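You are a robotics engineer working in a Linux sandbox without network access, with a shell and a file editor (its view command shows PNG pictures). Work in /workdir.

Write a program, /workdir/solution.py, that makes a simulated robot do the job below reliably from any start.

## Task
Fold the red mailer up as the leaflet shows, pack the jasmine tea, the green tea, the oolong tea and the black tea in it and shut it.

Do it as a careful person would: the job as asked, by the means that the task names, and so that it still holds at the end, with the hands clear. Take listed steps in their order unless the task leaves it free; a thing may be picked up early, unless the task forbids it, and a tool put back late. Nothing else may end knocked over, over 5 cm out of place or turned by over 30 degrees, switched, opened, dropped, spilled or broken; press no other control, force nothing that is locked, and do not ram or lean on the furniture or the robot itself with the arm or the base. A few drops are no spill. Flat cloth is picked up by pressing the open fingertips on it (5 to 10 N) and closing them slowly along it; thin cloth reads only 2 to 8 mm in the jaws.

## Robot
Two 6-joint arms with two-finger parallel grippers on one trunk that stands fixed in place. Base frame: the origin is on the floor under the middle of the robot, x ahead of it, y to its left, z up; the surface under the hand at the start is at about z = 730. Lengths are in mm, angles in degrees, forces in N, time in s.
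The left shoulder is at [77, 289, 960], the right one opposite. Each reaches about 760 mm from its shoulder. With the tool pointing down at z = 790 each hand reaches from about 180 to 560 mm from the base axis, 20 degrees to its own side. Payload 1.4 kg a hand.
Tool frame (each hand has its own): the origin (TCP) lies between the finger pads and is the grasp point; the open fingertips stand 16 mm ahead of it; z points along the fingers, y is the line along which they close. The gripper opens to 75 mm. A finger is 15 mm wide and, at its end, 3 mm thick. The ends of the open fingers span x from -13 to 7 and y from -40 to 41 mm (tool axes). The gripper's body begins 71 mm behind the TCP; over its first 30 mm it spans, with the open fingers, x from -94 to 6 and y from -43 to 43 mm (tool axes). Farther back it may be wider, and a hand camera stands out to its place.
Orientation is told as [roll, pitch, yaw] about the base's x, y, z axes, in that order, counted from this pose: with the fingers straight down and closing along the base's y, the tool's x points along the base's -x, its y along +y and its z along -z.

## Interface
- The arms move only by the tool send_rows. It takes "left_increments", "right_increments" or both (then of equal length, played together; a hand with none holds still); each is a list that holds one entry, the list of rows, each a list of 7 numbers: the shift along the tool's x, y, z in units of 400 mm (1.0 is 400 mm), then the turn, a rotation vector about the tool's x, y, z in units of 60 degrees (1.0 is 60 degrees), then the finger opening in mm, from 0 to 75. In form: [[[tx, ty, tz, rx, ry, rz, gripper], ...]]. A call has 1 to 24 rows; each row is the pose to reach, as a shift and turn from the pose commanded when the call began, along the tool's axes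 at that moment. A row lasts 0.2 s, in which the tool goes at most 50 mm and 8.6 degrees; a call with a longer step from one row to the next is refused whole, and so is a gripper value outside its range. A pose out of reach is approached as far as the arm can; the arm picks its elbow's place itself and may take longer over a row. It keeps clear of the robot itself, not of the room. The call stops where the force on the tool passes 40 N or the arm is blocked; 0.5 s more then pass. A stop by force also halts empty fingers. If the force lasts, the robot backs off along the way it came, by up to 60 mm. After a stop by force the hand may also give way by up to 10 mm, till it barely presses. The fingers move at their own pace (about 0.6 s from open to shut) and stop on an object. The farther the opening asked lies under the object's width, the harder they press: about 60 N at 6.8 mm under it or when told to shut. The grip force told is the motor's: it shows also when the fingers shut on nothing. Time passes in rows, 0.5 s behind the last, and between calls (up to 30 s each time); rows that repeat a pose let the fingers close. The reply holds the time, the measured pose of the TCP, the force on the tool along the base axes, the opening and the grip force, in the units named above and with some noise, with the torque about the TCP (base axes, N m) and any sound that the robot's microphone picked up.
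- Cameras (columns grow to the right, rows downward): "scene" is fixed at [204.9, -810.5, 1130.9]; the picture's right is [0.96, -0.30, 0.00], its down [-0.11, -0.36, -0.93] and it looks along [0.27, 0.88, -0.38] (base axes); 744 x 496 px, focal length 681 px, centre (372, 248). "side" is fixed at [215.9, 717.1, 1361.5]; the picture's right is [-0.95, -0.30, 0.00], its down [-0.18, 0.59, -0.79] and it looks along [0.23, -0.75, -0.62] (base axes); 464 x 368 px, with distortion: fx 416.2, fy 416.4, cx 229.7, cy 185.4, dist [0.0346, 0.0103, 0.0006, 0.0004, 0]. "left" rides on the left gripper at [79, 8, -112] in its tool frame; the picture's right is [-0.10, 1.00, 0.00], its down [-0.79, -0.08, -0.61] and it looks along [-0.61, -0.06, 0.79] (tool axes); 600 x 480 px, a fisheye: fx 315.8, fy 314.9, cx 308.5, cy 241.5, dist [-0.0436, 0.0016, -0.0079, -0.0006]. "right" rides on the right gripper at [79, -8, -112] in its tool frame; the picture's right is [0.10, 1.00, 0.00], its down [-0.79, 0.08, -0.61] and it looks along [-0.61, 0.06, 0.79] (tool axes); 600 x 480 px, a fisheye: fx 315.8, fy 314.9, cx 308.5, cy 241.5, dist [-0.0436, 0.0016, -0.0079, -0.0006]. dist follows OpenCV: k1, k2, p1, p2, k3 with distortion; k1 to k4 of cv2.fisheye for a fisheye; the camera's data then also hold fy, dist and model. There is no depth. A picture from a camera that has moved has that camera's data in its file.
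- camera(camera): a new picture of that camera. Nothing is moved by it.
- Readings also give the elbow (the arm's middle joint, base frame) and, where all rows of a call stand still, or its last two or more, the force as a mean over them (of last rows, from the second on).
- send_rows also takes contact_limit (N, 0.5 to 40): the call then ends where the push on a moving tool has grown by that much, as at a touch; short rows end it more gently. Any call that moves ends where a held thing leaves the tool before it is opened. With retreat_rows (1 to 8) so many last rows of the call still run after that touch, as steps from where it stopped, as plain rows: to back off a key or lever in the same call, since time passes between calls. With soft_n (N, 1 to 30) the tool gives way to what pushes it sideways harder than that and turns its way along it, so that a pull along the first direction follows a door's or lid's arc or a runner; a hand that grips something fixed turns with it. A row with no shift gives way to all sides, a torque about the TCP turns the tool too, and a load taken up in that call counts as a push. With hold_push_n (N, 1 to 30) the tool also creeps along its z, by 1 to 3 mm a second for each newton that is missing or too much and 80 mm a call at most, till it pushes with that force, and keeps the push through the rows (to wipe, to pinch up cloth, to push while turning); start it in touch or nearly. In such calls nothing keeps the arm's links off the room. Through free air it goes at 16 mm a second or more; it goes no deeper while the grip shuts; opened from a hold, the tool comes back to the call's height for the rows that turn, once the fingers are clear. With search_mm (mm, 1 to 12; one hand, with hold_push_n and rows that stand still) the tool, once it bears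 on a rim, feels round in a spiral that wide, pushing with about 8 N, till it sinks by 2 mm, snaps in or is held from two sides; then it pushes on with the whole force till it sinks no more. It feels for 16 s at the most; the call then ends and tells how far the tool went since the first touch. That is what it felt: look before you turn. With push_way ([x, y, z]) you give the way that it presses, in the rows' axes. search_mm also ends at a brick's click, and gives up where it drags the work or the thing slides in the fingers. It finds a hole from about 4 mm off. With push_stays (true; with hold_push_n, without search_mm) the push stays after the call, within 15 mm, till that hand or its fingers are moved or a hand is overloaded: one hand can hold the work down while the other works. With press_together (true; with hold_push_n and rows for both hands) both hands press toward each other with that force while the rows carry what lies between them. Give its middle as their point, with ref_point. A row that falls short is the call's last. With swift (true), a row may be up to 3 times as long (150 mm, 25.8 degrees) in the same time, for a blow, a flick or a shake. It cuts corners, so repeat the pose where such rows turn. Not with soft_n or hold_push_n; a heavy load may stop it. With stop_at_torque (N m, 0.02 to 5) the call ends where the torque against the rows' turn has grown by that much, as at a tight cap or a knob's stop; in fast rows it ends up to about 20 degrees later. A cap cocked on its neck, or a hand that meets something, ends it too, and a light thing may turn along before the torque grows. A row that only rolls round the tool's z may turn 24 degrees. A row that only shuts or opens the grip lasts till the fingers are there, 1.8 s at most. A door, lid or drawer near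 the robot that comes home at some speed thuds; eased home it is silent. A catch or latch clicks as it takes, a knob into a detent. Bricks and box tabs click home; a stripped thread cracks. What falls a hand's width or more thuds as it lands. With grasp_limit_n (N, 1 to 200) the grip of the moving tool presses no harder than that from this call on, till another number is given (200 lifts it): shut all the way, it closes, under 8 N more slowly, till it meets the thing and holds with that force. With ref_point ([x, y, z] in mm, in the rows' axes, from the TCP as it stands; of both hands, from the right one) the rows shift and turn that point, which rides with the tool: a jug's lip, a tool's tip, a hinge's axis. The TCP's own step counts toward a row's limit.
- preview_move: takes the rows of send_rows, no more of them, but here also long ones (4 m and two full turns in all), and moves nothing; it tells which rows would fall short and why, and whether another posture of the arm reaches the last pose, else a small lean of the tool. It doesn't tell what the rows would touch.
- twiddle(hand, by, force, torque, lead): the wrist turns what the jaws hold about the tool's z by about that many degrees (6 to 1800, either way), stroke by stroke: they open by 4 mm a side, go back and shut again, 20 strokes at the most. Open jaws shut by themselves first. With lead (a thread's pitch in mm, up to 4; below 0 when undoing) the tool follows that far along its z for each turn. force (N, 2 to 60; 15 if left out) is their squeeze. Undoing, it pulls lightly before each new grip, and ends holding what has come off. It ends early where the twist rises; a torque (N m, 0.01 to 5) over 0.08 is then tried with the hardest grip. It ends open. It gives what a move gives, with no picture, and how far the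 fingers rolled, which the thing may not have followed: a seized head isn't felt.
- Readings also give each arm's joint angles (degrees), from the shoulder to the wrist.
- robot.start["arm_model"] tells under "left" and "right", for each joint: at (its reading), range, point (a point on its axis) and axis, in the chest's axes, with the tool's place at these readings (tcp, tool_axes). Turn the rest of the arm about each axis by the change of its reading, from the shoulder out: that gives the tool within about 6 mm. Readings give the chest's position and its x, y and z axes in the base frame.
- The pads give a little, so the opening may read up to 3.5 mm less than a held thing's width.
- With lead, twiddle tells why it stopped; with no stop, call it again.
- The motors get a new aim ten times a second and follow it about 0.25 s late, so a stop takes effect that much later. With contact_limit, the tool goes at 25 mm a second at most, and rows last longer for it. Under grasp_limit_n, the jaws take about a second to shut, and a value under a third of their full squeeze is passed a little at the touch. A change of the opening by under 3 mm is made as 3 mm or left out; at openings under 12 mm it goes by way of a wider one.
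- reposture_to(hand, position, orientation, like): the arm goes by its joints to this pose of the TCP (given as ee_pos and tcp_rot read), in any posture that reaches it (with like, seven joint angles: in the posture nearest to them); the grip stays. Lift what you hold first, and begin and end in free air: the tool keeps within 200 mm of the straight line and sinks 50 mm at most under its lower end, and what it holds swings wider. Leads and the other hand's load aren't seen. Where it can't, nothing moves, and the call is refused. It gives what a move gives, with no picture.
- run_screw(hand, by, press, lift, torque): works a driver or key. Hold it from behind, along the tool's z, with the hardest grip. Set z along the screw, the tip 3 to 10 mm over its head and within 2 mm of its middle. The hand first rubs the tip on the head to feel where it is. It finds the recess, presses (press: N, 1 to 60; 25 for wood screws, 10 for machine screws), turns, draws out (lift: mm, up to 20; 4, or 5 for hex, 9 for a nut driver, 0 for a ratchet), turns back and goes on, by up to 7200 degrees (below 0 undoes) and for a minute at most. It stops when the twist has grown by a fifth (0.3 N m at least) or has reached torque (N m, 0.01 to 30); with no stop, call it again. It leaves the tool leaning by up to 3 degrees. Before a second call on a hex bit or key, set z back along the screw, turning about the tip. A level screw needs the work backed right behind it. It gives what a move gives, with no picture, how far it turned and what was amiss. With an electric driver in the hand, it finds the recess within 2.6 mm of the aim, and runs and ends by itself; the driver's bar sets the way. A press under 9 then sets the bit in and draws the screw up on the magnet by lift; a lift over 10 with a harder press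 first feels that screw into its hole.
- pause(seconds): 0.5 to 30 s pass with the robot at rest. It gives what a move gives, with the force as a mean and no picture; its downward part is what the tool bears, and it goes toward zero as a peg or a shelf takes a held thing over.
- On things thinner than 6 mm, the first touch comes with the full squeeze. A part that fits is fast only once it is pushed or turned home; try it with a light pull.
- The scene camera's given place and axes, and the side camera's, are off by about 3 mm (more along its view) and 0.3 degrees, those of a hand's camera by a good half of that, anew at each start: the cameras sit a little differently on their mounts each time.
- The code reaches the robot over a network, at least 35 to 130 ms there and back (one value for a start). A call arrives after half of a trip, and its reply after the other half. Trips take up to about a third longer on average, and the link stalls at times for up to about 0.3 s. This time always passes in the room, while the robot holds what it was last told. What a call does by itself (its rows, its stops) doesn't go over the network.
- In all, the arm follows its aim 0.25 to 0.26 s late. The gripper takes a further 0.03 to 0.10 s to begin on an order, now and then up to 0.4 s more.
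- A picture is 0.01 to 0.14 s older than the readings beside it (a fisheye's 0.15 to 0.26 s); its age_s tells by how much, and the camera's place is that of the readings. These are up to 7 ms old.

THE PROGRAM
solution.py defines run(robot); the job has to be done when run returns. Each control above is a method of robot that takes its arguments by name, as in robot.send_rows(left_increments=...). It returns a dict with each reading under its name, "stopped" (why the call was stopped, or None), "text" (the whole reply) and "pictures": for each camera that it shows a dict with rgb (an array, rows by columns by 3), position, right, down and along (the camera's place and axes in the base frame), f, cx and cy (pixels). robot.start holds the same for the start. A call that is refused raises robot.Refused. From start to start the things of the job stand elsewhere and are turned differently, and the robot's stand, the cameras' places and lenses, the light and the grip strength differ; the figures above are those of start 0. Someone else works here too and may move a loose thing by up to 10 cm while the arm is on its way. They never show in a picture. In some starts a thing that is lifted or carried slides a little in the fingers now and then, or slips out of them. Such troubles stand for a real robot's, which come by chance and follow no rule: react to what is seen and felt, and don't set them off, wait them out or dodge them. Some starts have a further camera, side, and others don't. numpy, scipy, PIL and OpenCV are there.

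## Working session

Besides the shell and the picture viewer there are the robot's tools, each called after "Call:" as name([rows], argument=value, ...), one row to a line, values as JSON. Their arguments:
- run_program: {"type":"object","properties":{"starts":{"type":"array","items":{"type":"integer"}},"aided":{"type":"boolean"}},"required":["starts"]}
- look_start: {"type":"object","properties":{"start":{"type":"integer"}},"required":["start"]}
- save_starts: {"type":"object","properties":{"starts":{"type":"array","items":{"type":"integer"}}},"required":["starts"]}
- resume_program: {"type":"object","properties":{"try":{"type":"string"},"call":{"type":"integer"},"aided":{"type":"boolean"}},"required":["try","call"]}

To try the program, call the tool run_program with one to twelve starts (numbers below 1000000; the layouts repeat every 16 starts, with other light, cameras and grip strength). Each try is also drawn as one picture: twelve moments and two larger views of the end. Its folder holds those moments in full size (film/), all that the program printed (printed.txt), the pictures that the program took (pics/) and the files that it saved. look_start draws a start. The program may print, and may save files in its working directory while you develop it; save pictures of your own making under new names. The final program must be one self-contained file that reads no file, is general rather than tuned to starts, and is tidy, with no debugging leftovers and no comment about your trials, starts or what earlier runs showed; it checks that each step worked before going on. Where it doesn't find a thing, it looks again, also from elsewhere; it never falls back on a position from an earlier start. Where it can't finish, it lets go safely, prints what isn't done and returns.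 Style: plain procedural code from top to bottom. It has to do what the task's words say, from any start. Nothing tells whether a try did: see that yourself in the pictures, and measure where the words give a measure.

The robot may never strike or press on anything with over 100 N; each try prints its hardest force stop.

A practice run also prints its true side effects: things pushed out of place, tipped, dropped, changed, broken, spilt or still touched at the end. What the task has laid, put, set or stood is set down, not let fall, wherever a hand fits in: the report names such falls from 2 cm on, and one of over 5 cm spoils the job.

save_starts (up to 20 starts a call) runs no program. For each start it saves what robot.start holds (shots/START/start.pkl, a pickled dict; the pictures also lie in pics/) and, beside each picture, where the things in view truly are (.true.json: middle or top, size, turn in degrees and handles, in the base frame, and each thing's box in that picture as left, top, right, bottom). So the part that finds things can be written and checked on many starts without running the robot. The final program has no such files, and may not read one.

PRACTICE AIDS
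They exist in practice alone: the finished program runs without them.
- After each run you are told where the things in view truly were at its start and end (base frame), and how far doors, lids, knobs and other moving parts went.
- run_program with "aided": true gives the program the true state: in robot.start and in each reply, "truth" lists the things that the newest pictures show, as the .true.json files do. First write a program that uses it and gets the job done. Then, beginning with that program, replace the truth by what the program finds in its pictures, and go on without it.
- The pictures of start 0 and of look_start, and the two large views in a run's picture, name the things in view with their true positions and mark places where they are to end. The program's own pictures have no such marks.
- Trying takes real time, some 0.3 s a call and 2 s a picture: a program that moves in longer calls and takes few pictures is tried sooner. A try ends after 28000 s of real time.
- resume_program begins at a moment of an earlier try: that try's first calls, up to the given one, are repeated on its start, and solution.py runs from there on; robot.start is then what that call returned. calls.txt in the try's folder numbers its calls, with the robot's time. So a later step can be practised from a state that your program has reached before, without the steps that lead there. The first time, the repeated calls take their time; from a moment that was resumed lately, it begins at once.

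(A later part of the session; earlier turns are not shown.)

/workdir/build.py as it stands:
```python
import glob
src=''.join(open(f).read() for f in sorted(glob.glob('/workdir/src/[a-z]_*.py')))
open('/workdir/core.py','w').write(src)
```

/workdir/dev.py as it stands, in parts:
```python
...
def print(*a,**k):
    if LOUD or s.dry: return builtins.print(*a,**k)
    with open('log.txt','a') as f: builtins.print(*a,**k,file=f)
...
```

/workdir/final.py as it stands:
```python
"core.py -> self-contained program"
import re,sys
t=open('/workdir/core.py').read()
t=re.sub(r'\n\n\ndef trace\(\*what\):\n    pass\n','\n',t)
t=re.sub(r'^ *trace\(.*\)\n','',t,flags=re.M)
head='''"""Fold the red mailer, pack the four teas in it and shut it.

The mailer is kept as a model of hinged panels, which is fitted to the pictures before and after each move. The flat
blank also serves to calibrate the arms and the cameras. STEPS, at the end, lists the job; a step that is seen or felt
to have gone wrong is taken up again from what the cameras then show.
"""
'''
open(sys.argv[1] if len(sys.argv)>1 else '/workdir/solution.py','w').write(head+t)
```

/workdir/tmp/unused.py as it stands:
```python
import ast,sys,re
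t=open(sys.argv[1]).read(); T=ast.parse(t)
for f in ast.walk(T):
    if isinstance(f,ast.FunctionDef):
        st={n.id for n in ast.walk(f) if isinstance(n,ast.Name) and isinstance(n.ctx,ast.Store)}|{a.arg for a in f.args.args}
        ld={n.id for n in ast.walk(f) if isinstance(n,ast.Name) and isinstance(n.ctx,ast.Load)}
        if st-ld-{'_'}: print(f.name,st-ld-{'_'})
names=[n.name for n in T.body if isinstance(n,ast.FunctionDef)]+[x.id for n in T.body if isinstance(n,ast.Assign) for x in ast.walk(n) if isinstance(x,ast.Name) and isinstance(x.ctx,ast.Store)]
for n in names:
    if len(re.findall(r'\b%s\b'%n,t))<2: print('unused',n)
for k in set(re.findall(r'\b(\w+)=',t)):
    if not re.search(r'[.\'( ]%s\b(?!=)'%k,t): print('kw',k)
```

Call:
run_program(starts=[58,65,49,55], aided=true)

```text
start 58: the program ran to its end; ended at 539 s after 364 calls; force stops 0; side effects: present left inner is still touched; picture: runs/136_start58/film.png
truly, at the start (base frame, mm): red mailer middle [429.0, -10.0, 731.0], turned -104.0 degrees; jasmine tea middle [498.0, 382.0, 740.0], turned -92.0 degrees; red mailer inside top [433.0, -11.0, 732.0], turned -104.0 degrees; green tea middle [570.0, -277.0, 740.0], turned -25.0 degrees; oolong tea middle [486.0, 298.0, 740.0], turned -105.0 degrees; black tea middle [475.0, -250.0, 740.0], turned 130.0 degrees; red mailer left front ear middle [376.0, 121.0, 731.0], turned to -0.0 degrees (shut 90.0, open 0.0); red mailer front wall middle [347.0, 11.0, 731.0], turned to 0.0 degrees (shut 90.0, open 0.0); red mailer left outer wall middle [459.0, 108.0, 731.0], turned to -0.0 degrees (shut 90.0, open 0.0); red mailer left wall top middle [467.0, 139.0, 731.0], turned to 0.0 degrees (shut 90.0, open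 0.0); red mailer left inner wall middle [475.0, 169.0, 731.0], turned to 0.0 degrees (shut 90.0, open 0.0); red mailer right front ear middle [320.0, -100.0, 731.0], turned to -0.0 degrees (shut 90.0, open 0.0); red mailer left back ear middle [539.0, 79.0, 731.0], turned to 0.0 degrees (shut 90.0, open 0.0); red mailer back wall middle [512.0, -31.0, 731.0], turned to -0.0 degrees (shut 90.0, open 0.0); red mailer right outer wall middle [399.0, -128.0, 731.0], turned to -0.0 degrees (shut 90.0, open 0.0); red mailer right inner wall middle [384.0, -190.0, 731.0], turned to 0.0 degrees (shut 90.0, open 0.0)
truly, at the end (base frame, mm): red mailer middle [411.0, 24.0, 731.0], turned -106.0 degrees; jasmine tea middle [498.0, 382.0, 740.0], turned -92.0 degrees; red mailer inside top [415.0, 23.0, 733.0], turned -106.0 degrees; green tea middle [570.0, -277.0, 740.0], turned -25.0 degrees; oolong tea middle [581.0, 293.0, 740.0], turned -91.0 degrees; black tea middle [467.0, -274.0, 740.0], turned 91.0 degrees; red mailer left inner wall middle [459.0, 190.0, 755.0], turned to 56.9 degrees (shut 90.0, open 0.0); red mailer left wall top middle [453.0, 171.0, 731.0], turned to -0.7 degrees (shut 90.0, open 0.0); red mailer left outer wall middle [445.0, 141.0, 731.0], turned to 0.0 degrees (shut 90.0, open 0.0); red mailer left front ear middle [406.0, 118.0, 759.0], turned to 88.9 degrees (shut 90.0, open 0.0); red mailer front wall middle [358.0, 39.0, 760.0], turned to 90.9 degrees (shut 90.0, open 0.0); red mailer left back ear middle [486.0, 97.0, 768.0], turned to 85.2 degrees (shut 90.0, open 0.0); red mailer right front ear middle [357.0, -53.0, 759.0], turned to 91.5 degrees (shut 90.0, open 0.0); red mailer left lid wing middle [556.0, 91.0, 826.0], turned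 to 0.4 degrees (shut 90.0, open 0.0); red mailer right outer wall middle [378.0, -93.0, 731.0], turned to 0.1 degrees (shut 90.0, open 0.0); red mailer right back ear middle [436.0, -88.0, 767.0], turned to 61.6 degrees (shut 90.0, open 0.0)
truly, parts that move: red mailer left front ear turns from 90 (shut) to 0 (open) degrees: -0 at the start, -58.5 to 166.2 on the way, 88.9 at the end; red mailer front wall turns from 90 (shut) to 0 (open) degrees: 0 at the start, 0 to 162.3 on the way, 90.9 at the end; red mailer left outer wall turns from 90 (shut) to 0 (open) degrees: -0 at the start, -1.4 to 2.9 on the way, 0 at the end; red mailer left wall top turns from 90 (shut) to 0 (open) degrees: 0 at the start, -0.8 to 13.1 on the way, -0.7 at the end; red mailer left inner wall turns from 90 (shut) to 0 (open) degrees: 0 at the start, 0 to 122.8 on the way, 56.9 at the end; red mailer right front ear turns from 90 (shut) to 0 (open) degrees: -0 at the start, -58.5 to 170 on the way, 91.5 at the end; red mailer left back ear turns from 90 (shut) to 0 (open) degrees: 0 at the start, -1.2 to 158.2 on the way, 85.2 at the end; red mailer back wall turns from 90 (shut) to 0 (open) degrees: -0 at the start, -0.5 to 67.1 on the way, 54.6 at the end
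The mailer is folded, packed and shut.

start 65: the program ran to its end; ended at 527 s after 359 calls; force stops 0; side effects: present left inner is still touched; picture: runs/136_start65/film.png
truly, at the start (base frame, mm): red mailer middle [333.0, -17.0, 731.0], turned -107.0 degrees; jasmine tea middle [250.0, 349.0, 740.0], turned -163.0 degrees; red mailer inside top [337.0, -19.0, 732.0], turned -107.0 degrees; green tea middle [354.0, -274.0, 740.0], turned 140.0 degrees; oolong tea middle [361.0, 295.0, 740.0], turned -147.0 degrees; black tea middle [464.0, -277.0, 740.0], turned -173.0 degrees; red mailer right outer wall middle [298.0, -134.0, 731.0], turned to -0.0 degrees (shut 90.0, open 0.0); red mailer left front ear middle [286.0, 116.0, 731.0], turned to -0.0 degrees (shut 90.0, open 0.0); red mailer left outer wall middle [369.0, 99.0, 731.0], turned to -0.0 degrees (shut 90.0, open 0.0); red mailer right wall top middle [289.0, -164.0, 731.0], turned to 0.0 degrees (shut 90.0, open 0.0); red mailer left wall top middle [378.0, 130.0, 731.0], turned to 0.0 degrees (shut 90.0, open 0.0); red mailer right back ear middle [381.0, -151.0, 731.0], turned to 0.0 degrees (shut 90.0, open 0.0); red mailer left inner wall middle [387.0, 160.0, 731.0], turned to 0.0 degrees (shut 90.0, open 0.0); red mailer right inner wall middle [280.0, -195.0, 731.0], turned to 0.0 degrees (shut 90.0, open 0.0); red mailer right front ear middle [220.0, -102.0, 731.0], turned to -0.0 degrees (shut 90.0, open 0.0); red mailer front wall middle [252.0, 7.0, 731.0], turned to 0.0 degrees (shut 90.0, open 0.0)
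truly, at the end (base frame, mm): red mailer middle [432.0, 26.0, 731.0], turned -104.0 degrees; jasmine tea middle [250.0, 349.0, 740.0], turned -163.0 degrees; red mailer inside top [436.0, 25.0, 733.0], turned -104.0 degrees; green tea middle [354.0, -286.0, 740.0], turned 90.0 degrees; oolong tea middle [367.0, 342.0, 740.0], turned -81.0 degrees; black tea middle [464.0, -277.0, 740.0], turned -173.0 degrees; red mailer left inner wall middle [473.0, 194.0, 755.0], turned to 55.9 degrees (shut 90.0, open 0.0); red mailer left wall top middle [468.0, 175.0, 731.0], turned to -0.8 degrees (shut 90.0, open 0.0); red mailer left outer wall middle [461.0, 144.0, 731.0], turned to 0.0 degrees (shut 90.0, open 0.0); red mailer left front ear middle [423.0, 120.0, 759.0], turned to 90.1 degrees (shut 90.0, open 0.0); red mailer front wall middle [378.0, 39.0, 760.0], turned to 91.0 degrees (shut 90.0, open 0.0); red mailer left back ear middle [503.0, 101.0, 768.0], turned to 87.1 degrees (shut 90.0, open 0.0); red mailer right front ear middle [381.0, -53.0, 759.0], turned to 91.0 degrees (shut 90.0, open 0.0); red mailer left lid wing middle [574.0, 98.0, 826.0], turned to -0.8 degrees (shut 90.0, open 0.0); red mailer right outer wall middle [403.0, -92.0, 731.0], turned to 0.2 degrees (shut 90.0, open 0.0); red mailer right back ear middle [460.0, -84.0, 767.0], turned to 62.9 degrees (shut 90.0, open 0.0)
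truly, parts that move: red mailer right outer wall turns from 90 (shut) to 0 (open) degrees: -0 at the start, -4 to 2.8 on the way, 0.2 at the end; red mailer left front ear turns from 90 (shut) to 0 (open) degrees: -0 at the start, -57.6 to 168.7 on the way, 90.1 at the end; red mailer left outer wall turns from 90 (shut) to 0 (open) degrees: -0 at the start, -2 to 3.1 on the way, 0 at the end; red mailer right wall top turns from 90 (shut) to 0 (open) degrees: 0 at the start, -0.9 to 9.5 on the way, -0.4 at the end; red mailer left wall top turns from 90 (shut) to 0 (open) degrees: 0 at the start, -0.8 to 9 on the way, -0.8 at the end; red mailer right back ear turns from 90 (shut) to 0 (open) degrees: 0 at the start, -1.3 to 120 on the way, 62.9 at the end; red mailer left inner wall turns from 90 (shut) to 0 (open) degrees: 0 at the start, 0 to 123.1 on the way, 55.9 at the end; red mailer right inner wall turns from 90 (shut) to 0 (open) degrees: 0 at the start, 0 to 122.2 on the way, 58.5 at the end
The mailer is folded, packed and shut.

start 49: the program ran to its end; ended at 527 s after 356 calls; force stops 0; side effects: present left inner is still touched; picture: runs/136_start49/film.png
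truly, at the start (base frame, mm): red mailer middle [333.0, -17.0, 731.0], turned -107.0 degrees; jasmine tea middle [250.0, 349.0, 740.0], turned -163.0 degrees; red mailer inside top [337.0, -19.0, 732.0], turned -107.0 degrees; green tea middle [354.0, -274.0, 740.0], turned 140.0 degrees; oolong tea middle [361.0, 295.0, 740.0], turned -147.0 degrees; black tea middle [464.0, -277.0, 740.0], turned -173.0 degrees; red mailer left front ear middle [286.0, 116.0, 731.0], turned to -0.0 degrees (shut 90.0, open 0.0); red mailer left outer wall middle [369.0, 99.0, 731.0], turned to -0.0 degrees (shut 90.0, open 0.0); red mailer left wall top middle [378.0, 130.0, 731.0], turned to 0.0 degrees (shut 90.0, open 0.0); red mailer left inner wall middle [387.0, 160.0, 731.0], turned to 0.0 degrees (shut 90.0, open 0.0); red mailer front wall middle [252.0, 7.0, 731.0], turned to 0.0 degrees (shut 90.0, open 0.0); red mailer left back ear middle [447.0, 67.0, 731.0], turned to 0.0 degrees (shut 90.0, open 0.0); red mailer right front ear middle [220.0, -102.0, 731.0], turned to -0.0 degrees (shut 90.0, open 0.0); red mailer right outer wall middle [298.0, -134.0, 731.0], turned to -0.0 degrees (shut 90.0, open 0.0); red mailer right wall top middle [289.0, -164.0, 731.0], turned to 0.0 degrees (shut 90.0, open 0.0); red mailer right inner wall middle [280.0, -195.0, 731.0], turned to 0.0 degrees (shut 90.0, open 0.0)
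truly, at the end (base frame, mm): red mailer middle [430.0, 25.0, 731.0], turned -104.0 degrees; jasmine tea middle [250.0, 349.0, 740.0], turned -163.0 degrees; red mailer inside top [434.0, 24.0, 733.0], turned -104.0 degrees; green tea middle [355.0, -283.0, 740.0], turned 91.0 degrees; oolong tea middle [368.0, 342.0, 740.0], turned -81.0 degrees; black tea middle [464.0, -277.0, 740.0], turned -173.0 degrees; red mailer left inner wall middle [472.0, 193.0, 755.0], turned to 56.5 degrees (shut 90.0, open 0.0); red mailer left wall top middle [468.0, 174.0, 731.0], turned to -0.8 degrees (shut 90.0, open 0.0); red mailer left outer wall middle [460.0, 143.0, 731.0], turned to 0.0 degrees (shut 90.0, open 0.0); red mailer left front ear middle [422.0, 119.0, 759.0], turned to 90.0 degrees (shut 90.0, open 0.0); red mailer front wall middle [376.0, 39.0, 760.0], turned to 90.6 degrees (shut 90.0, open 0.0); red mailer left back ear middle [501.0, 101.0, 768.0], turned to 87.1 degrees (shut 90.0, open 0.0); red mailer right front ear middle [378.0, -54.0, 759.0], turned to 89.3 degrees (shut 90.0, open 0.0); red mailer left lid wing middle [570.0, 97.0, 828.0], turned to -1.1 degrees (shut 90.0, open 0.0); red mailer right outer wall middle [401.0, -93.0, 731.0], turned to 0.0 degrees (shut 90.0, open 0.0); red mailer right back ear middle [457.0, -86.0, 766.0], turned to 61.3 degrees (shut 90.0, open 0.0)
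truly, parts that move: red mailer left front ear turns from 90 (shut) to 0 (open) degrees: -0 at the start, -52.6 to 167.2 on the way, 90 at the end; red mailer left outer wall turns from 90 (shut) to 0 (open) degrees: -0 at the start, -1.9 to 3 on the way, 0 at the end; red mailer left wall top turns from 90 (shut) to 0 (open) degrees: 0 at the start, -0.8 to 13 on the way, -0.8 at the end; red mailer left inner wall turns from 90 (shut) to 0 (open) degrees: 0 at the start, 0 to 122.4 on the way, 56.5 at the end; red mailer front wall turns from 90 (shut) to 0 (open) degrees: 0 at the start, 0 to 160.4 on the way, 90.6 at the end; red mailer left back ear turns from 90 (shut) to 0 (open) degrees: 0 at the start, -1.2 to 161.7 on the way, 87.1 at the end; red mailer right front ear turns from 90 (shut) to 0 (open) degrees: -0 at the start, -52.6 to 165 on the way, 89.3 at the end; red mailer right outer wall turns from 90 (shut) to 0 (open) degrees: -0 at the start, -2.7 to 3.2 on the way, 0 at the end
The mailer is folded, packed and shut.

start 55: the program ran to its end; ended at 546 s after 368 calls; force stops 0; side effects: present left inner is still touched; picture: runs/136_start55/film.png
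truly, at the start (base frame, mm): red mailer middle [512.0, 68.0, 731.0], turned 35.0 degrees; jasmine tea middle [379.0, 385.0, 740.0], turned -9.0 degrees; red mailer inside top [510.0, 71.0, 732.0], turned 35.0 degrees; green tea middle [518.0, -226.0, 740.0], turned -66.0 degrees; oolong tea middle [485.0, 439.0, 740.0], turned 48.0 degrees; black tea middle [648.0, -211.0, 740.0], turned 121.0 degrees; red mailer tuck flap middle [368.0, 272.0, 731.0], turned to -0.0 degrees (shut 90.0, open 0.0); red mailer left inner wall middle [361.0, -39.0, 731.0], turned to 0.0 degrees (shut 90.0, open 0.0); red mailer left wall top middle [387.0, -21.0, 731.0], turned to -0.0 degrees (shut 90.0, open 0.0); red mailer lid middle [414.0, 207.0, 731.0], turned to -0.0 degrees (shut 90.0, open 0.0); red mailer left outer wall middle [413.0, -2.0, 731.0], turned to -0.0 degrees (shut 90.0, open 0.0); red mailer right lid wing middle [499.0, 267.0, 731.0], turned to 0.0 degrees (shut 90.0, open 0.0); red mailer left lid wing middle [329.0, 148.0, 731.0], turned to 0.0 degrees (shut 90.0, open 0.0); red mailer left front ear middle [467.0, -67.0, 731.0], turned to -0.0 degrees (shut 90.0, open 0.0); red mailer left back ear middle [371.0, 71.0, 731.0], turned to 0.0 degrees (shut 90.0, open 0.0); red mailer back wall middle [463.0, 138.0, 731.0], turned to -0.0 degrees (shut 90.0, open 0.0)
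truly, at the end (base frame, mm): red mailer middle [424.0, 26.0, 731.0], turned -105.0 degrees; jasmine tea middle [379.0, 385.0, 740.0], turned -9.0 degrees; red mailer inside top [427.0, 25.0, 733.0], turned -105.0 degrees; green tea middle [522.0, -246.0, 740.0], turned -90.0 degrees; oolong tea middle [485.0, 439.0, 740.0], turned 48.0 degrees; black tea middle [648.0, -211.0, 740.0], turned 121.0 degrees; red mailer left inner wall middle [467.0, 193.0, 755.0], turned to 57.0 degrees (shut 90.0, open 0.0); red mailer left wall top middle [463.0, 175.0, 731.0], turned to -0.8 degrees (shut 90.0, open 0.0); red mailer left outer wall middle [454.0, 144.0, 731.0], turned to 0.0 degrees (shut 90.0, open 0.0); red mailer left front ear middle [416.0, 120.0, 759.0], turned to 90.2 degrees (shut 90.0, open 0.0); red mailer front wall middle [370.0, 40.0, 760.0], turned to 90.8 degrees (shut 90.0, open 0.0); red mailer left back ear middle [497.0, 102.0, 768.0], turned to 83.6 degrees (shut 90.0, open 0.0); red mailer right front ear middle [371.0, -51.0, 759.0], turned to 92.2 degrees (shut 90.0, open 0.0); red mailer left lid wing middle [567.0, 96.0, 826.0], turned to -1.4 degrees (shut 90.0, open 0.0); red mailer right outer wall middle [393.0, -92.0, 731.0], turned to 0.0 degrees (shut 90.0, open 0.0); red mailer right back ear middle [450.0, -85.0, 767.0], turned to 62.3 degrees (shut 90.0, open 0.0)
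truly, parts that move: red mailer tuck flap turns from 90 (shut) to 0 (open) degrees: -0 at the start, -0 to 0.2 on the way, 0.1 at the end; red mailer left inner wall turns from 90 (shut) to 0 (open) degrees: 0 at the start, 0 to 125.1 on the way, 57 at the end; red mailer left wall top turns from 90 (shut) to 0 (open) degrees: -0 at the start, -0.8 to 13.2 on the way, -0.8 at the end; red mailer lid turns from 90 (shut) to 0 (open) degrees: -0 at the start, -0 to 13.6 on the way, 0.4 at the end; red mailer left outer wall turns from 90 (shut) to 0 (open) degrees: -0 at the start, -1.6 to 3.1 on the way, 0 at the end; red mailer right lid wing turns from 90 (shut) to 0 (open) degrees: 0 at the start, 0 to 0.2 on the way, 0.2 at the end; red mailer left lid wing turns from 90 (shut) to 0 (open) degrees: 0 at the start, -16.7 to 66.5 on the way, -1.4 at the end; red mailer left front ear turns from 90 (shut) to 0 (open) degrees: -0 at the start, -54.4 to 168 on the way, 90.2 at the end
The mailer is folded, packed and shut.
```

```bash
cd /workdir; for d in runs/136_start*; do echo $d; sed -n '/## left_ears/,$p' $d/log.txt | python -c "
import sys,re
for l in sys.stdin:
    m=re.match(r'lag (\[.*?\]) ([lr]) (\[\s*(\S+).*?\])',l)
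    if m:
        if float(m[4])<0: print('  ',m[2],m[1],m[3],*re.findall(r'(?:%sfe|front)=\S+'%m[2],l))
    elif 'fe ' in l or 'TROUBLE' in l or '!' in l or 'END' in l: print(l[:170].rstrip())
"; done
```

```text
runs/136_start49
   l [ 1.1 -2.2  2.5] [-83.  119.1  24.5] lfe=-33 front=90
   l [ 0.2 -2.9 -0.6] [-67.5 128.2  27.6] lfe=-10 front=90
   l [1.4 2.9 1.6] [-51.8 123.7  25.4] lfe=12 front=90
   l [-1.6 -0.7 -1.1] [-32.8 121.1  24.7] lfe=43
   l [-1.7  2.1 -3.2] [-21.  105.5  26.1] lfe=77
   l [ 2.7 -0.8  2.3] [-20.6  91.8  26.4] lfe=98
   l [ 2.2  0.9 -0.5] [-24.1  71.3  31.3] lfe=126 front=81
   l [2.2 0.  0.5] [-36.6  57.6  27.8] lfe=150 front=81
   l [ 2.7 -1.8  0.9] [-48.8  54.   26.1] lfe=167 front=81
   l [ 1.8 -0.8  0.2] [-47.9  53.   26.8] lfe=166 front=81
  sv 279 off [-5. -1.] -0.3 moved 4 0 q 0.78 1s front 77/81? lfe 82/90
   r [1.2 0.1 1.5] [ -83.9 -117.    24.7] front=81 rfe=-30
   r [2.4 4.9 0.9] [ -70.5 -130.2   25.8] front=81 rfe=-13
   r [ 0.1 -1.2  0.9] [ -51.3 -125.4   26.3] rfe=15
   r [-1.1 -0.8 -0.7] [ -34.2 -119.6   24.9] rfe=42
   r [-6.  -3.4 -4.4] [ -17.6 -104.2   28.3] rfe=80
   r [ 1.8 -0.1  0.5] [-20.7 -90.9  29.3] front=87 rfe=100
   r [3.3 0.8 2. ] [-25.9 -72.9  29.9] front=80 rfe=126
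   r [ 3.8 -0.5  0.3] [-39.  -57.1  28.7] front=77 rfe=152
   r [2.2 1.8 1.2] [-49.1 -54.   26.1] front=74 rfe=164
   r [2.9 2.1 1.2] [-49.8 -54.4  26.1] front=74 rfe=165
  sv 347 off [-7. -2.] -0.3 moved 1 0 q 0.90 1s front 74/74? rfe 91/89
   r [0.6 3.  3.6] [-67.1 -43.   41.2] front=77 rfe=89
   r [ 2.5 -1.6  0.5] [-55.8 -38.4  45.5] front=92 rfe=89
   r [ 2.  -2.  -1.1] [-55.3 -38.   47. ] front=92 rfe=89
END T 430 25 -14  lfe=90 li=56 front=91 lbe=87 rfe=89 rbe=61 lw=-1
runs/136_start55
   l [-1.7 -0.1  2.3] [-80.  116.9  24.9] lfe=-30 front=90
   l [ 4.3 -4.4  1.8] [-71.3 129.8  25.3] lfe=-14 front=90
   l [-0.4  1.7 -0.9] [-49.8 125.   27.8] lfe=14
   l [-1.4 -2.2  1. ] [-32.8 122.5  22.4] lfe=38
   l [-1.9  0.6 -1.8] [-20.6 107.   24.4] lfe=71
   l [ 5.8 -3.1  3.5] [-23.6  94.1  24.8] lfe=92
   l [-0.2  4.7 -4.4] [-21.4  67.5  34.9] lfe=127 front=81
   l [2.1 0.6 0.5] [-36.3  57.   27.7] lfe=151 front=81
   l [ 1.8 -1.6  0.8] [-47.7  53.8  26.1] lfe=167 front=80
   l [ 2.6 -1.8  0.9] [-48.5  54.1  26. ] lfe=168 front=80
  sv 291 off [-1.  3.] 0.3 moved 2 0 q 0.92 1s front 80/80? lfe 91/90
   r [ 2.3 -1.1  2.2] [ -88.5 -115.8   19.8] front=80 rfe=-29
   r [0.3 5.5 0.9] [ -72.1 -130.8   23.7] front=81 rfe=-13
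   r [ 1.1 -0.4  0.9] [ -56.3 -126.2   26.7] rfe=8
   r [-1.3  0.3  0.2] [ -38.1 -120.7   26.9] rfe=35
   r [-2.5 -1.5 -3.1] [ -25.5 -106.1   31.5] rfe=75
   r [5.2 3.9 3.2] [-28.4 -94.9  31.8] front=90 rfe=96
   r [-1.5 -5.7 -3. ] [-25.6 -66.5  39.4] front=78 rfe=131
   r [2.4 1.3 0.9] [-41.8 -59.   30.9] front=75 rfe=154
   r [2.4 2.1 2.5] [-53.3 -54.3  25.9] front=74 rfe=172
   r [ 0.7 -0.1 -0.8] [-51.6 -52.2  29.1] front=74 rfe=169
  sv 359 off [-1.  0.] 0.5 moved 2 0 q 0.89 1s front 74/74? rfe 93/92
   r [-0.4  3.1  2.7] [-66.2 -43.1  42.1] front=78 rfe=92
   r [ 2.3 -2.6  0.5] [-55.5 -37.4  45.5] front=92 rfe=92
   r [ 1.7 -2.5 -0.1] [-54.9 -37.5  46. ] front=92 rfe=92
END T 424 26 -15  li=57 lw=-1 lfe=90 lbe=84 front=91 rbe=62 rfe=92
runs/136_start58
   l [ 0.  -0.7  1.2] [-81.9 117.5  25.9] lfe=-32 front=90
   l [ 2.6 -3.2  0.7] [-69.8 128.6  26.3] lfe=-11 front=90
   l [ 1.1 -0.5  1.4] [-51.4 127.1  25.6] lfe=14
   l [-2.6  1.4 -2.5] [-31.8 119.   26.1] lfe=48
   l [-5.   2.5 -1.6] [-17.7 105.1  24.4] lfe=78
   l [1.5 1.  0.6] [-19.5  90.   27.9] lfe=99
   l [5.6 1.4 0.4] [-27.4  70.8  30.3] lfe=128 front=81
   l [ 3.  -1.9  1.1] [-37.4  59.5  27.2] lfe=149 front=81
   l [ 3.2 -3.   0.6] [-49.2  55.3  26.4] lfe=166 front=81
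   l [ 2.1 -1.6  0.1] [-48.2  53.9  26.9] lfe=165 front=81
  sv 287 off [10.  4.] 0.9 moved 2 0 q 0.87 1s front 81/81? lfe 90/89
   r [0.2 0.3 2.6] [ -86.1 -117.1   19.8] front=81 rfe=-31
   r [1.2 3.8 1.1] [ -72.6 -129.1   23.7] front=81 rfe=-12
   r [ 0.  -1.1 -0.3] [ -54.8 -125.5   27.9] rfe=13
   r [-2.2  0.5 -1.6] [ -36.8 -120.8   28.4] rfe=39
   r [-0.7 -0.2 -1.6] [ -26.8 -107.4   29.6] rfe=67
   r [2.4 1.3 2.4] [-25.2 -92.3  32.2] front=88 rfe=97
   r [ 1.3 -4.3 -1.3] [-27.9 -67.9  37.3] front=77 rfe=131
   r [4.1 0.3 0.5] [-43.1 -57.9  31. ] front=74 rfe=155
   r [1.7 2.1 1.3] [-52.2 -54.3  27. ] front=73 rfe=170
   r [1.3 1.2 0.7] [-51.9 -53.5  27.5] front=73 rfe=169
  sv 355 off [6. 7.] 0.3 moved 3 0 q 0.92 1s front 73/73? rfe 91/92
   r [-1.   3.5  4.3] [-65.6 -43.5  40.5] front=82 rfe=92
   r [2.7 0.9 1.6] [-55.9 -40.9  44.4] front=92 rfe=92
   r [ 1.8  0.9 -0.4] [-55.1 -40.9  46.4] front=92 rfe=92
END T 411 24 -16  lfe=89 front=91 li=57 rfe=92 lbe=85 rbe=62
runs/136_start65
   l [1.6 0.2 1.7] [-83.4 116.7  25.5] lfe=-35 front=90
   l [-0.5 -4.3  0.8] [-66.7 129.6  26.2] lfe=-10 front=90
   l [1.8 1.5 1. ] [-52.1 125.1  25.9] lfe=10 front=90
   l [-0.7 -1.1 -2.2] [-33.7 121.4  25.7] lfe=40
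   l [-4.   2.5 -2.5] [-18.6 105.1  25.3] lfe=79
   l [1.4 0.5 0.2] [-19.3  90.5  28.3] lfe=100
   l [ 3.2 -0.2  1.8] [-24.9  72.4  28.8] lfe=126 front=81
   l [3.6 0.2 0.2] [-37.9  57.4  28.1] lfe=152 front=81
   l [ 4.3 -3.1  0.9] [-50.3  55.3  26. ] lfe=169 front=81
   l [ 1.8  0.2 -0.2] [-47.8  52.   27.2] lfe=167 front=81
  sv 282 off [-6.  3.] -0.5 moved 1 0 q 0.93 1s front 80/81? lfe 91/90
   r [2.  0.3 3.2] [ -88.  -117.2   19. ] rfe=-34 front=81
   r [1.  4.3 0.8] [ -72.5 -129.7   23.9] rfe=-16 front=81
   r [ 1.  -1.1  1. ] [ -55.9 -125.5   26.5] rfe=9
   r [-0.3 -0.4  0.2] [ -38.8 -120.    26.7] rfe=36
   r [-3.4 -0.9 -2.4] [ -24.3 -106.7   30.5] rfe=73
   r [2.4 2.1 1.5] [-25.3 -93.1  33.2] rfe=98 front=88
   r [ 0.7 -4.  -2.2] [-27.4 -68.2  38.4] rfe=130 front=78
   r [3.3 0.4 0.5] [-42.4 -58.   31.2] rfe=154 front=75
   r [ 1.9  2.1 -0.2] [-52.5 -54.4  28.4] rfe=168 front=74
   r [1.6 1.1 0.5] [-52.3 -53.4  27.7] rfe=168 front=74
  sv 350 off [-6. -3.] -0.1 moved 2 0 q 0.90 1s front 74/74? rfe 92/91
   r [0.6 0.4 1.5] [-67.2 -40.4  43.3] rfe=91 front=79
   r [ 3.1 -0.3  0.7] [-56.4 -39.7  45.3] rfe=91 front=92
   r [ 2.6 -0.   0.5] [-55.9 -40.   45.5] rfe=91 front=92
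END T 432 26 -14  lfe=90 rbe=63 li=56 rfe=91 front=91 lbe=87
```

```bash
cd /workdir; python build.py && python final.py && python -m py_compile solution.py && diff old/solution_133.py solution.py; python tmp/unused.py solution.py; grep -c "trace" solution.py; awk 'length>135' solution.py | wc -l
```

```text
1112c1112,1113
<     """Tool poses that lead a point of the tool along a panel's outer face as it turns; keys are (angle, attitude)."""
---
>     """Tool poses that lead a point of the tool along a panel's outer face as it turns; keys are (angle, attitude).
>     On a front ear the point climbs while the ear passes the floor's edge, so that friction lifts it over that edge."""
1122c1123,1124
<             poses.append(at(apply(C, spot), A @ unrotvec(rotvec(A.T @ B) * t), point))
---
>             climb = np.interp(angle, [15, 55, 105, 165], [0, -6, 5, 0]) * ('front ear' in name)
>             poses.append(at(apply(C, spot) + Z * climb, A @ unrotvec(rotvec(A.T @ B) * t), point))
1151a1154
>     arrived = norm(apply(tool(h), point) - apply(poses[top - 1], point)) < 15
1153c1156,1157
<     s.angles[name] = max(bend(name), sprung(max(k for k, _ in keys)))
---
>     if arrived:
>         s.angles[name] = max(bend(name), sprung(max(k for k, _ in keys)))
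1173c1177
<         before, wall = bend(name), bend(parent)
---
>         before, wall, shoved = bend(name), bend(parent), True
1175,1178c1179,1185
<             sweep(h, name, along, radius, table)
<             s.angles[parent] = wall - 12 * ('ear' in name and bend(name) > 70 and not s.latched)
<             if survey([h], {name: 10, parent: 8 if 'ear' in name else 4}).moved:
<                 s.angles[name] = min(before, bend(name))
---
>             try:
>                 sweep(h, name, along, radius, table)
>                 s.angles[parent] = wall - 12 * ('ear' in name and bend(name) > 70 and not s.latched)
>                 shoved = survey([h], {name: 10, parent: 8 if 'ear' in name else 4}).moved
>             finally:
>                 if shoved:
>                     s.angles[name] = min(before, bend(name))
1665a1673,1679
> def scoop(h, v, z, tilt, gap):
>     """One stretch of the rolling move; a hand that is forced off its way must not go on to press."""
>     go(h, astride(h, v, z, tilt), gap=gap, step=10, hold=0)
>     if norm(tip(h) - [34, SIDE[h] * v, z]) > 22:
>         raise Trouble(f'the {h} wall does not roll in')
> 
> 
1676c1690
<             go(h, astride(h, v, z, tilt), gap=gap, step=10, hold=0)
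---
>             scoop(h, v, z, tilt, gap)
1681c1695
<         go(h, astride(h, v, z, tilt), gap=gap, step=10, hold=0)
---
>         scoop(h, v, z, tilt, gap)
kw seconds
kw grasp_limit_n
kw default
kw borderType
kw key
kw push_way
kw orientation
kw loss
kw indexing
kw ftol
kw reverse
kw borderValue
kw f_scale
1
0
```

```bash
cd /workdir; grep -n "trace" solution.py; grep -n "open(\|pickle\|truth\|import " solution.py; cp solution.py old/solution_137.py; mkdir -p old/v137; cp src/*.py old/v137/
```

```text
46:    return v if n < 1e-9 else v / n * np.arctan2(n, (np.trace(M[:3, :3]) - 1) / 2)
7:import re
8:from contextlib import suppress
9:from itertools import product
10:from types import SimpleNamespace
12:import cv2
13:import numpy as np
14:from scipy.optimize import least_squares
15:from scipy.spatial.transform import Rotation
```

Call:
run_program(starts=[76,77,78,79,80,81,82,83,84,85,86,87])

```text
start 76: the program ran to its end; ended at 1131 s after 754 calls; force stops 1, the hardest at 42 N; side effects: none; picture: runs/137_start76/film.png
truly, at the start (base frame, mm): red mailer middle [406.0, -111.0, 731.0], turned -77.0 degrees; jasmine tea middle [410.0, 177.0, 740.0], turned 101.0 degrees; red mailer inside top [409.0, -110.0, 732.0], turned -77.0 degrees; green tea middle [447.0, -388.0, 740.0], turned 134.0 degrees; oolong tea middle [583.0, 250.0, 740.0], turned -154.0 degrees; black tea middle [623.0, -278.0, 740.0], turned -139.0 degrees; red mailer right front ear middle [349.0, -241.0, 731.0], turned to -0.0 degrees (shut 90.0, open 0.0); red mailer right inner wall middle [447.0, -292.0, 731.0], turned to 0.0 degrees (shut 90.0, open 0.0); red mailer right wall top middle [440.0, -261.0, 731.0], turned to 0.0 degrees (shut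 90.0, open 0.0); red mailer right outer wall middle [433.0, -230.0, 731.0], turned to -0.0 degrees (shut 90.0, open 0.0); red mailer left inner wall middle [364.0, 69.0, 731.0], turned to 0.0 degrees (shut 90.0, open 0.0)
truly, at the end (base frame, mm): red mailer left wall top middle [414.0, 95.0, 790.0], turned to 88.1 degrees (shut 90.0, open 0.0); red mailer right wall top middle [390.0, -82.0, 790.0], turned to 86.1 degrees (shut 90.0, open 0.0); red mailer left outer wall middle [414.0, 98.0, 761.0], turned to 89.5 degrees (shut 90.0, open 0.0); red mailer left lid wing middle [412.0, 86.0, 766.0], turned to 93.7 degrees (shut 90.0, open 0.0); red mailer right outer wall middle [390.0, -85.0, 761.0], turned to 89.5 degrees (shut 90.0, open 0.0); red mailer right lid wing middle [391.0, -75.0, 766.0], turned to 90.2 degrees (shut 90.0, open 0.0); red mailer left inner wall middle [413.0, 92.0, 761.0], turned to 91.2 degrees (shut 90.0, open 0.0); red mailer right inner wall middle [390.0, -79.0, 761.0], turned to 93.2 degrees (shut 90.0, open 0.0); red mailer lid middle [402.0, 6.0, 788.0], turned to 91.0 degrees (shut 90.0, open 0.0); red mailer front wall middle [346.0, 14.0, 760.0], turned to 89.1 degrees (shut 90.0, open 0.0); red mailer tuck flap middle [348.0, 13.0, 759.0], turned to 88.7 degrees (shut 90.0, open 0.0)
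truly, parts that move: red mailer right front ear turns from 90 (shut) to 0 (open) degrees: -0 at the start, -48.8 to 166.5 on the way, 89.5 at the end; red mailer right inner wall turns from 90 (shut) to 0 (open) degrees: 0 at the start, 0 to 137.8 on the way, 93.2 at the end; red mailer right wall top turns from 90 (shut) to 0 (open) degrees: 0 at the start, -2.2 to 90.7 on the way, 86.1 at the end; red mailer right outer wall turns from 90 (shut) to 0 (open) degrees: -0 at the start, -5.4 to 90.5 on the way, 89.5 at the end; red mailer left inner wall turns from 90 (shut) to 0 (open) degrees: 0 at the start, 0 to 138.5 on the way, 91.2 at the end; red mailer left wall top turns from 90 (shut) to 0 (open) degrees: 0 at the start, -1.7 to 91 on the way, 88.1 at the end; red mailer left outer wall turns from 90 (shut) to 0 (open) degrees: -0 at the start, -1.8 to 90.5 on the way, 89.5 at the end; red mailer left back ear turns from 90 (shut) to 0 (open) degrees: 0 at the start, -1.4 to 157 on the way, 89.6 at the end
Trying again because the left hand has missed the left inner.
The mailer is folded, packed and shut.

start 77: the program ran to its end; ended at 1191 s after 763 calls; force stops 0; side effects: none; picture: runs/137_start77/film.png
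truly, at the start (base frame, mm): red mailer middle [429.0, 10.0, 731.0], turned -112.0 degrees; jasmine tea middle [649.0, 160.0, 740.0], turned 169.0 degrees; red mailer inside top [433.0, 9.0, 732.0], turned -112.0 degrees; green tea middle [516.0, -367.0, 740.0], turned 104.0 degrees; oolong tea middle [552.0, 320.0, 740.0], turned -130.0 degrees; black tea middle [412.0, -253.0, 740.0], turned 44.0 degrees; red mailer right inner wall middle [360.0, -161.0, 731.0], turned to 0.0 degrees (shut 90.0, open 0.0); red mailer right wall top middle [372.0, -132.0, 731.0], turned to 0.0 degrees (shut 90.0, open 0.0); red mailer left front ear middle [394.0, 147.0, 731.0], turned to -0.0 degrees (shut 90.0, open 0.0); red mailer right outer wall middle [384.0, -102.0, 731.0], turned to -0.0 degrees (shut 90.0, open 0.0); red mailer front wall middle [350.0, 42.0, 731.0], turned to 0.0 degrees (shut 90.0, open 0.0); red mailer right front ear middle [309.0, -64.0, 731.0], turned to -0.0 degrees (shut 90.0, open 0.0); red mailer right back ear middle [465.0, -127.0, 731.0], turned to 0.0 degrees (shut 90.0, open 0.0); red mailer left outer wall middle [475.0, 123.0, 731.0], turned to -0.0 degrees (shut 90.0, open 0.0); red mailer left wall top middle [486.0, 153.0, 731.0], turned to 0.0 degrees (shut 90.0, open 0.0); red mailer left inner wall middle [498.0, 182.0, 731.0], turned to 0.0 degrees (shut 90.0, open 0.0)
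truly, at the end (base frame, mm): red mailer left wall top middle [394.0, 94.0, 790.0], turned to 92.1 degrees (shut 90.0, open 0.0); red mailer right wall top middle [371.0, -83.0, 790.0], turned to 86.4 degrees (shut 90.0, open 0.0); red mailer left outer wall middle [395.0, 97.0, 761.0], turned to 89.5 degrees (shut 90.0, open 0.0); red mailer left lid wing middle [393.0, 86.0, 766.0], turned to 94.1 degrees (shut 90.0, open 0.0); red mailer right outer wall middle [370.0, -86.0, 761.0], turned to 89.5 degrees (shut 90.0, open 0.0); red mailer right lid wing middle [371.0, -76.0, 766.0], turned to 89.0 degrees (shut 90.0, open 0.0); red mailer left inner wall middle [394.0, 91.0, 761.0], turned to 87.2 degrees (shut 90.0, open 0.0); red mailer right inner wall middle [371.0, -80.0, 761.0], turned to 92.9 degrees (shut 90.0, open 0.0); red mailer lid middle [383.0, 6.0, 788.0], turned to 90.9 degrees (shut 90.0, open 0.0); red mailer front wall middle [326.0, 13.0, 760.0], turned to 89.2 degrees (shut 90.0, open 0.0); red mailer tuck flap middle [330.0, 13.0, 760.0], turned to 91.3 degrees (shut 90.0, open 0.0); red mailer back wall middle [438.0, -2.0, 761.0], turned to 91.3 degrees (shut 90.0, open 0.0)
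truly, parts that move: red mailer right inner wall turns from 90 (shut) to 0 (open) degrees: 0 at the start, 0 to 136.7 on the way, 92.9 at the end; red mailer right wall top turns from 90 (shut) to 0 (open) degrees: 0 at the start, -2 to 92.2 on the way, 86.4 at the end; red mailer left front ear turns from 90 (shut) to 0 (open) degrees: -0 at the start, -55.7 to 164.9 on the way, 89.5 at the end; red mailer right outer wall turns from 90 (shut) to 0 (open) degrees: -0 at the start, -6.5 to 90.5 on the way, 89.5 at the end; red mailer front wall turns from 90 (shut) to 0 (open) degrees: 0 at the start, 0 to 161.4 on the way, 89.2 at the end; red mailer right front ear turns from 90 (shut) to 0 (open) degrees: -0 at the start, -55.7 to 170.3 on the way, 89.5 at the end; red mailer right back ear turns from 90 (shut) to 0 (open) degrees: 0 at the start, -1.3 to 158.2 on the way, 89.5 at the end; red mailer left outer wall turns from 90 (shut) to 0 (open) degrees: -0 at the start, -3 to 90.4 on the way, 89.5 at the end
Trying again because the crease of the lid stands at only 68 degrees.
The mailer is folded, packed and shut.

start 78: the program ran to its end; ended at 1119 s after 757 calls; force stops 0; side effects: none; picture: runs/137_start78/film.png
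truly, at the start (base frame, mm): red mailer middle [336.0, -97.0, 731.0], turned -118.0 degrees; jasmine tea middle [309.0, 151.0, 740.0], turned 2.0 degrees; red mailer inside top [340.0, -99.0, 732.0], turned -118.0 degrees; green tea middle [289.0, -415.0, 740.0], turned 135.0 degrees; oolong tea middle [525.0, 167.0, 740.0], turned 132.0 degrees; black tea middle [527.0, -395.0, 740.0], turned 7.0 degrees; red mailer left front ear middle [315.0, 43.0, 731.0], turned to -0.0 degrees (shut 90.0, open 0.0); red mailer right wall top middle [265.0, -233.0, 731.0], turned to 0.0 degrees (shut 90.0, open 0.0); red mailer right inner wall middle [250.0, -261.0, 731.0], turned to 0.0 degrees (shut 90.0, open 0.0); red mailer right outer wall middle [280.0, -205.0, 731.0], turned to -0.0 degrees (shut 90.0, open 0.0); red mailer right back ear middle [358.0, -237.0, 731.0], turned to 0.0 degrees (shut 90.0, open 0.0); red mailer front wall middle [261.0, -58.0, 731.0], turned to 0.0 degrees (shut 90.0, open 0.0); red mailer left outer wall middle [393.0, 10.0, 731.0], turned to -0.0 degrees (shut 90.0, open 0.0); red mailer left wall top middle [408.0, 39.0, 731.0], turned to 0.0 degrees (shut 90.0, open 0.0); red mailer right front ear middle [209.0, -159.0, 731.0], turned to -0.0 degrees (shut 90.0, open 0.0); red mailer right lid wing middle [439.0, -269.0, 731.0], turned to 0.0 degrees (shut 90.0, open 0.0)
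truly, at the end (base frame, mm): red mailer left wall top middle [401.0, 96.0, 790.0], turned to 88.3 degrees (shut 90.0, open 0.0); red mailer right wall top middle [379.0, -82.0, 790.0], turned to 82.5 degrees (shut 90.0, open 0.0); red mailer left outer wall middle [401.0, 99.0, 761.0], turned to 89.5 degrees (shut 90.0, open 0.0); red mailer left lid wing middle [400.0, 87.0, 766.0], turned to 94.0 degrees (shut 90.0, open 0.0); red mailer left inner wall middle [401.0, 93.0, 761.0], turned to 91.0 degrees (shut 90.0, open 0.0); red mailer right outer wall middle [379.0, -84.0, 761.0], turned to 89.6 degrees (shut 90.0, open 0.0); red mailer right lid wing middle [380.0, -75.0, 766.0], turned to 89.2 degrees (shut 90.0, open 0.0); red mailer right inner wall middle [380.0, -78.0, 762.0], turned to 96.7 degrees (shut 90.0, open 0.0); red mailer lid middle [390.0, 7.0, 788.0], turned to 91.0 degrees (shut 90.0, open 0.0); red mailer front wall middle [334.0, 14.0, 760.0], turned to 89.1 degrees (shut 90.0, open 0.0); red mailer tuck flap middle [336.0, 14.0, 759.0], turned to 88.7 degrees (shut 90.0, open 0.0); red mailer back wall middle [445.0, 0.0, 761.0], turned to 91.3 degrees (shut 90.0, open 0.0)
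truly, parts that move: red mailer left front ear turns from 90 (shut) to 0 (open) degrees: -0 at the start, -55 to 167.3 on the way, 89.5 at the end; red mailer right wall top turns from 90 (shut) to 0 (open) degrees: 0 at the start, -1.9 to 86.5 on the way, 82.5 at the end; red mailer right inner wall turns from 90 (shut) to 0 (open) degrees: 0 at the start, 0 to 132.7 on the way, 96.7 at the end; red mailer right outer wall turns from 90 (shut) to 0 (open) degrees: -0 at the start, -5.9 to 90.4 on the way, 89.6 at the end; red mailer right back ear turns from 90 (shut) to 0 (open) degrees: 0 at the start, -1.6 to 172 on the way, 89.5 at the end; red mailer front wall turns from 90 (shut) to 0 (open) degrees: 0 at the start, 0 to 161.2 on the way, 89.1 at the end; red mailer left outer wall turns from 90 (shut) to 0 (open) degrees: -0 at the start, -2.9 to 90.5 on the way, 89.5 at the end; red mailer left wall top turns from 90 (shut) to 0 (open) degrees: 0 at the start, -1.4 to 90.9 on the way, 88.3 at the end
Trying again because the oolong tea is not where it was.
The mailer is folded, packed and shut.

start 79: the program ran to its end; ended at 1097 s after 745 calls; force stops 0; side effects: none; picture: runs/137_start79/film.png
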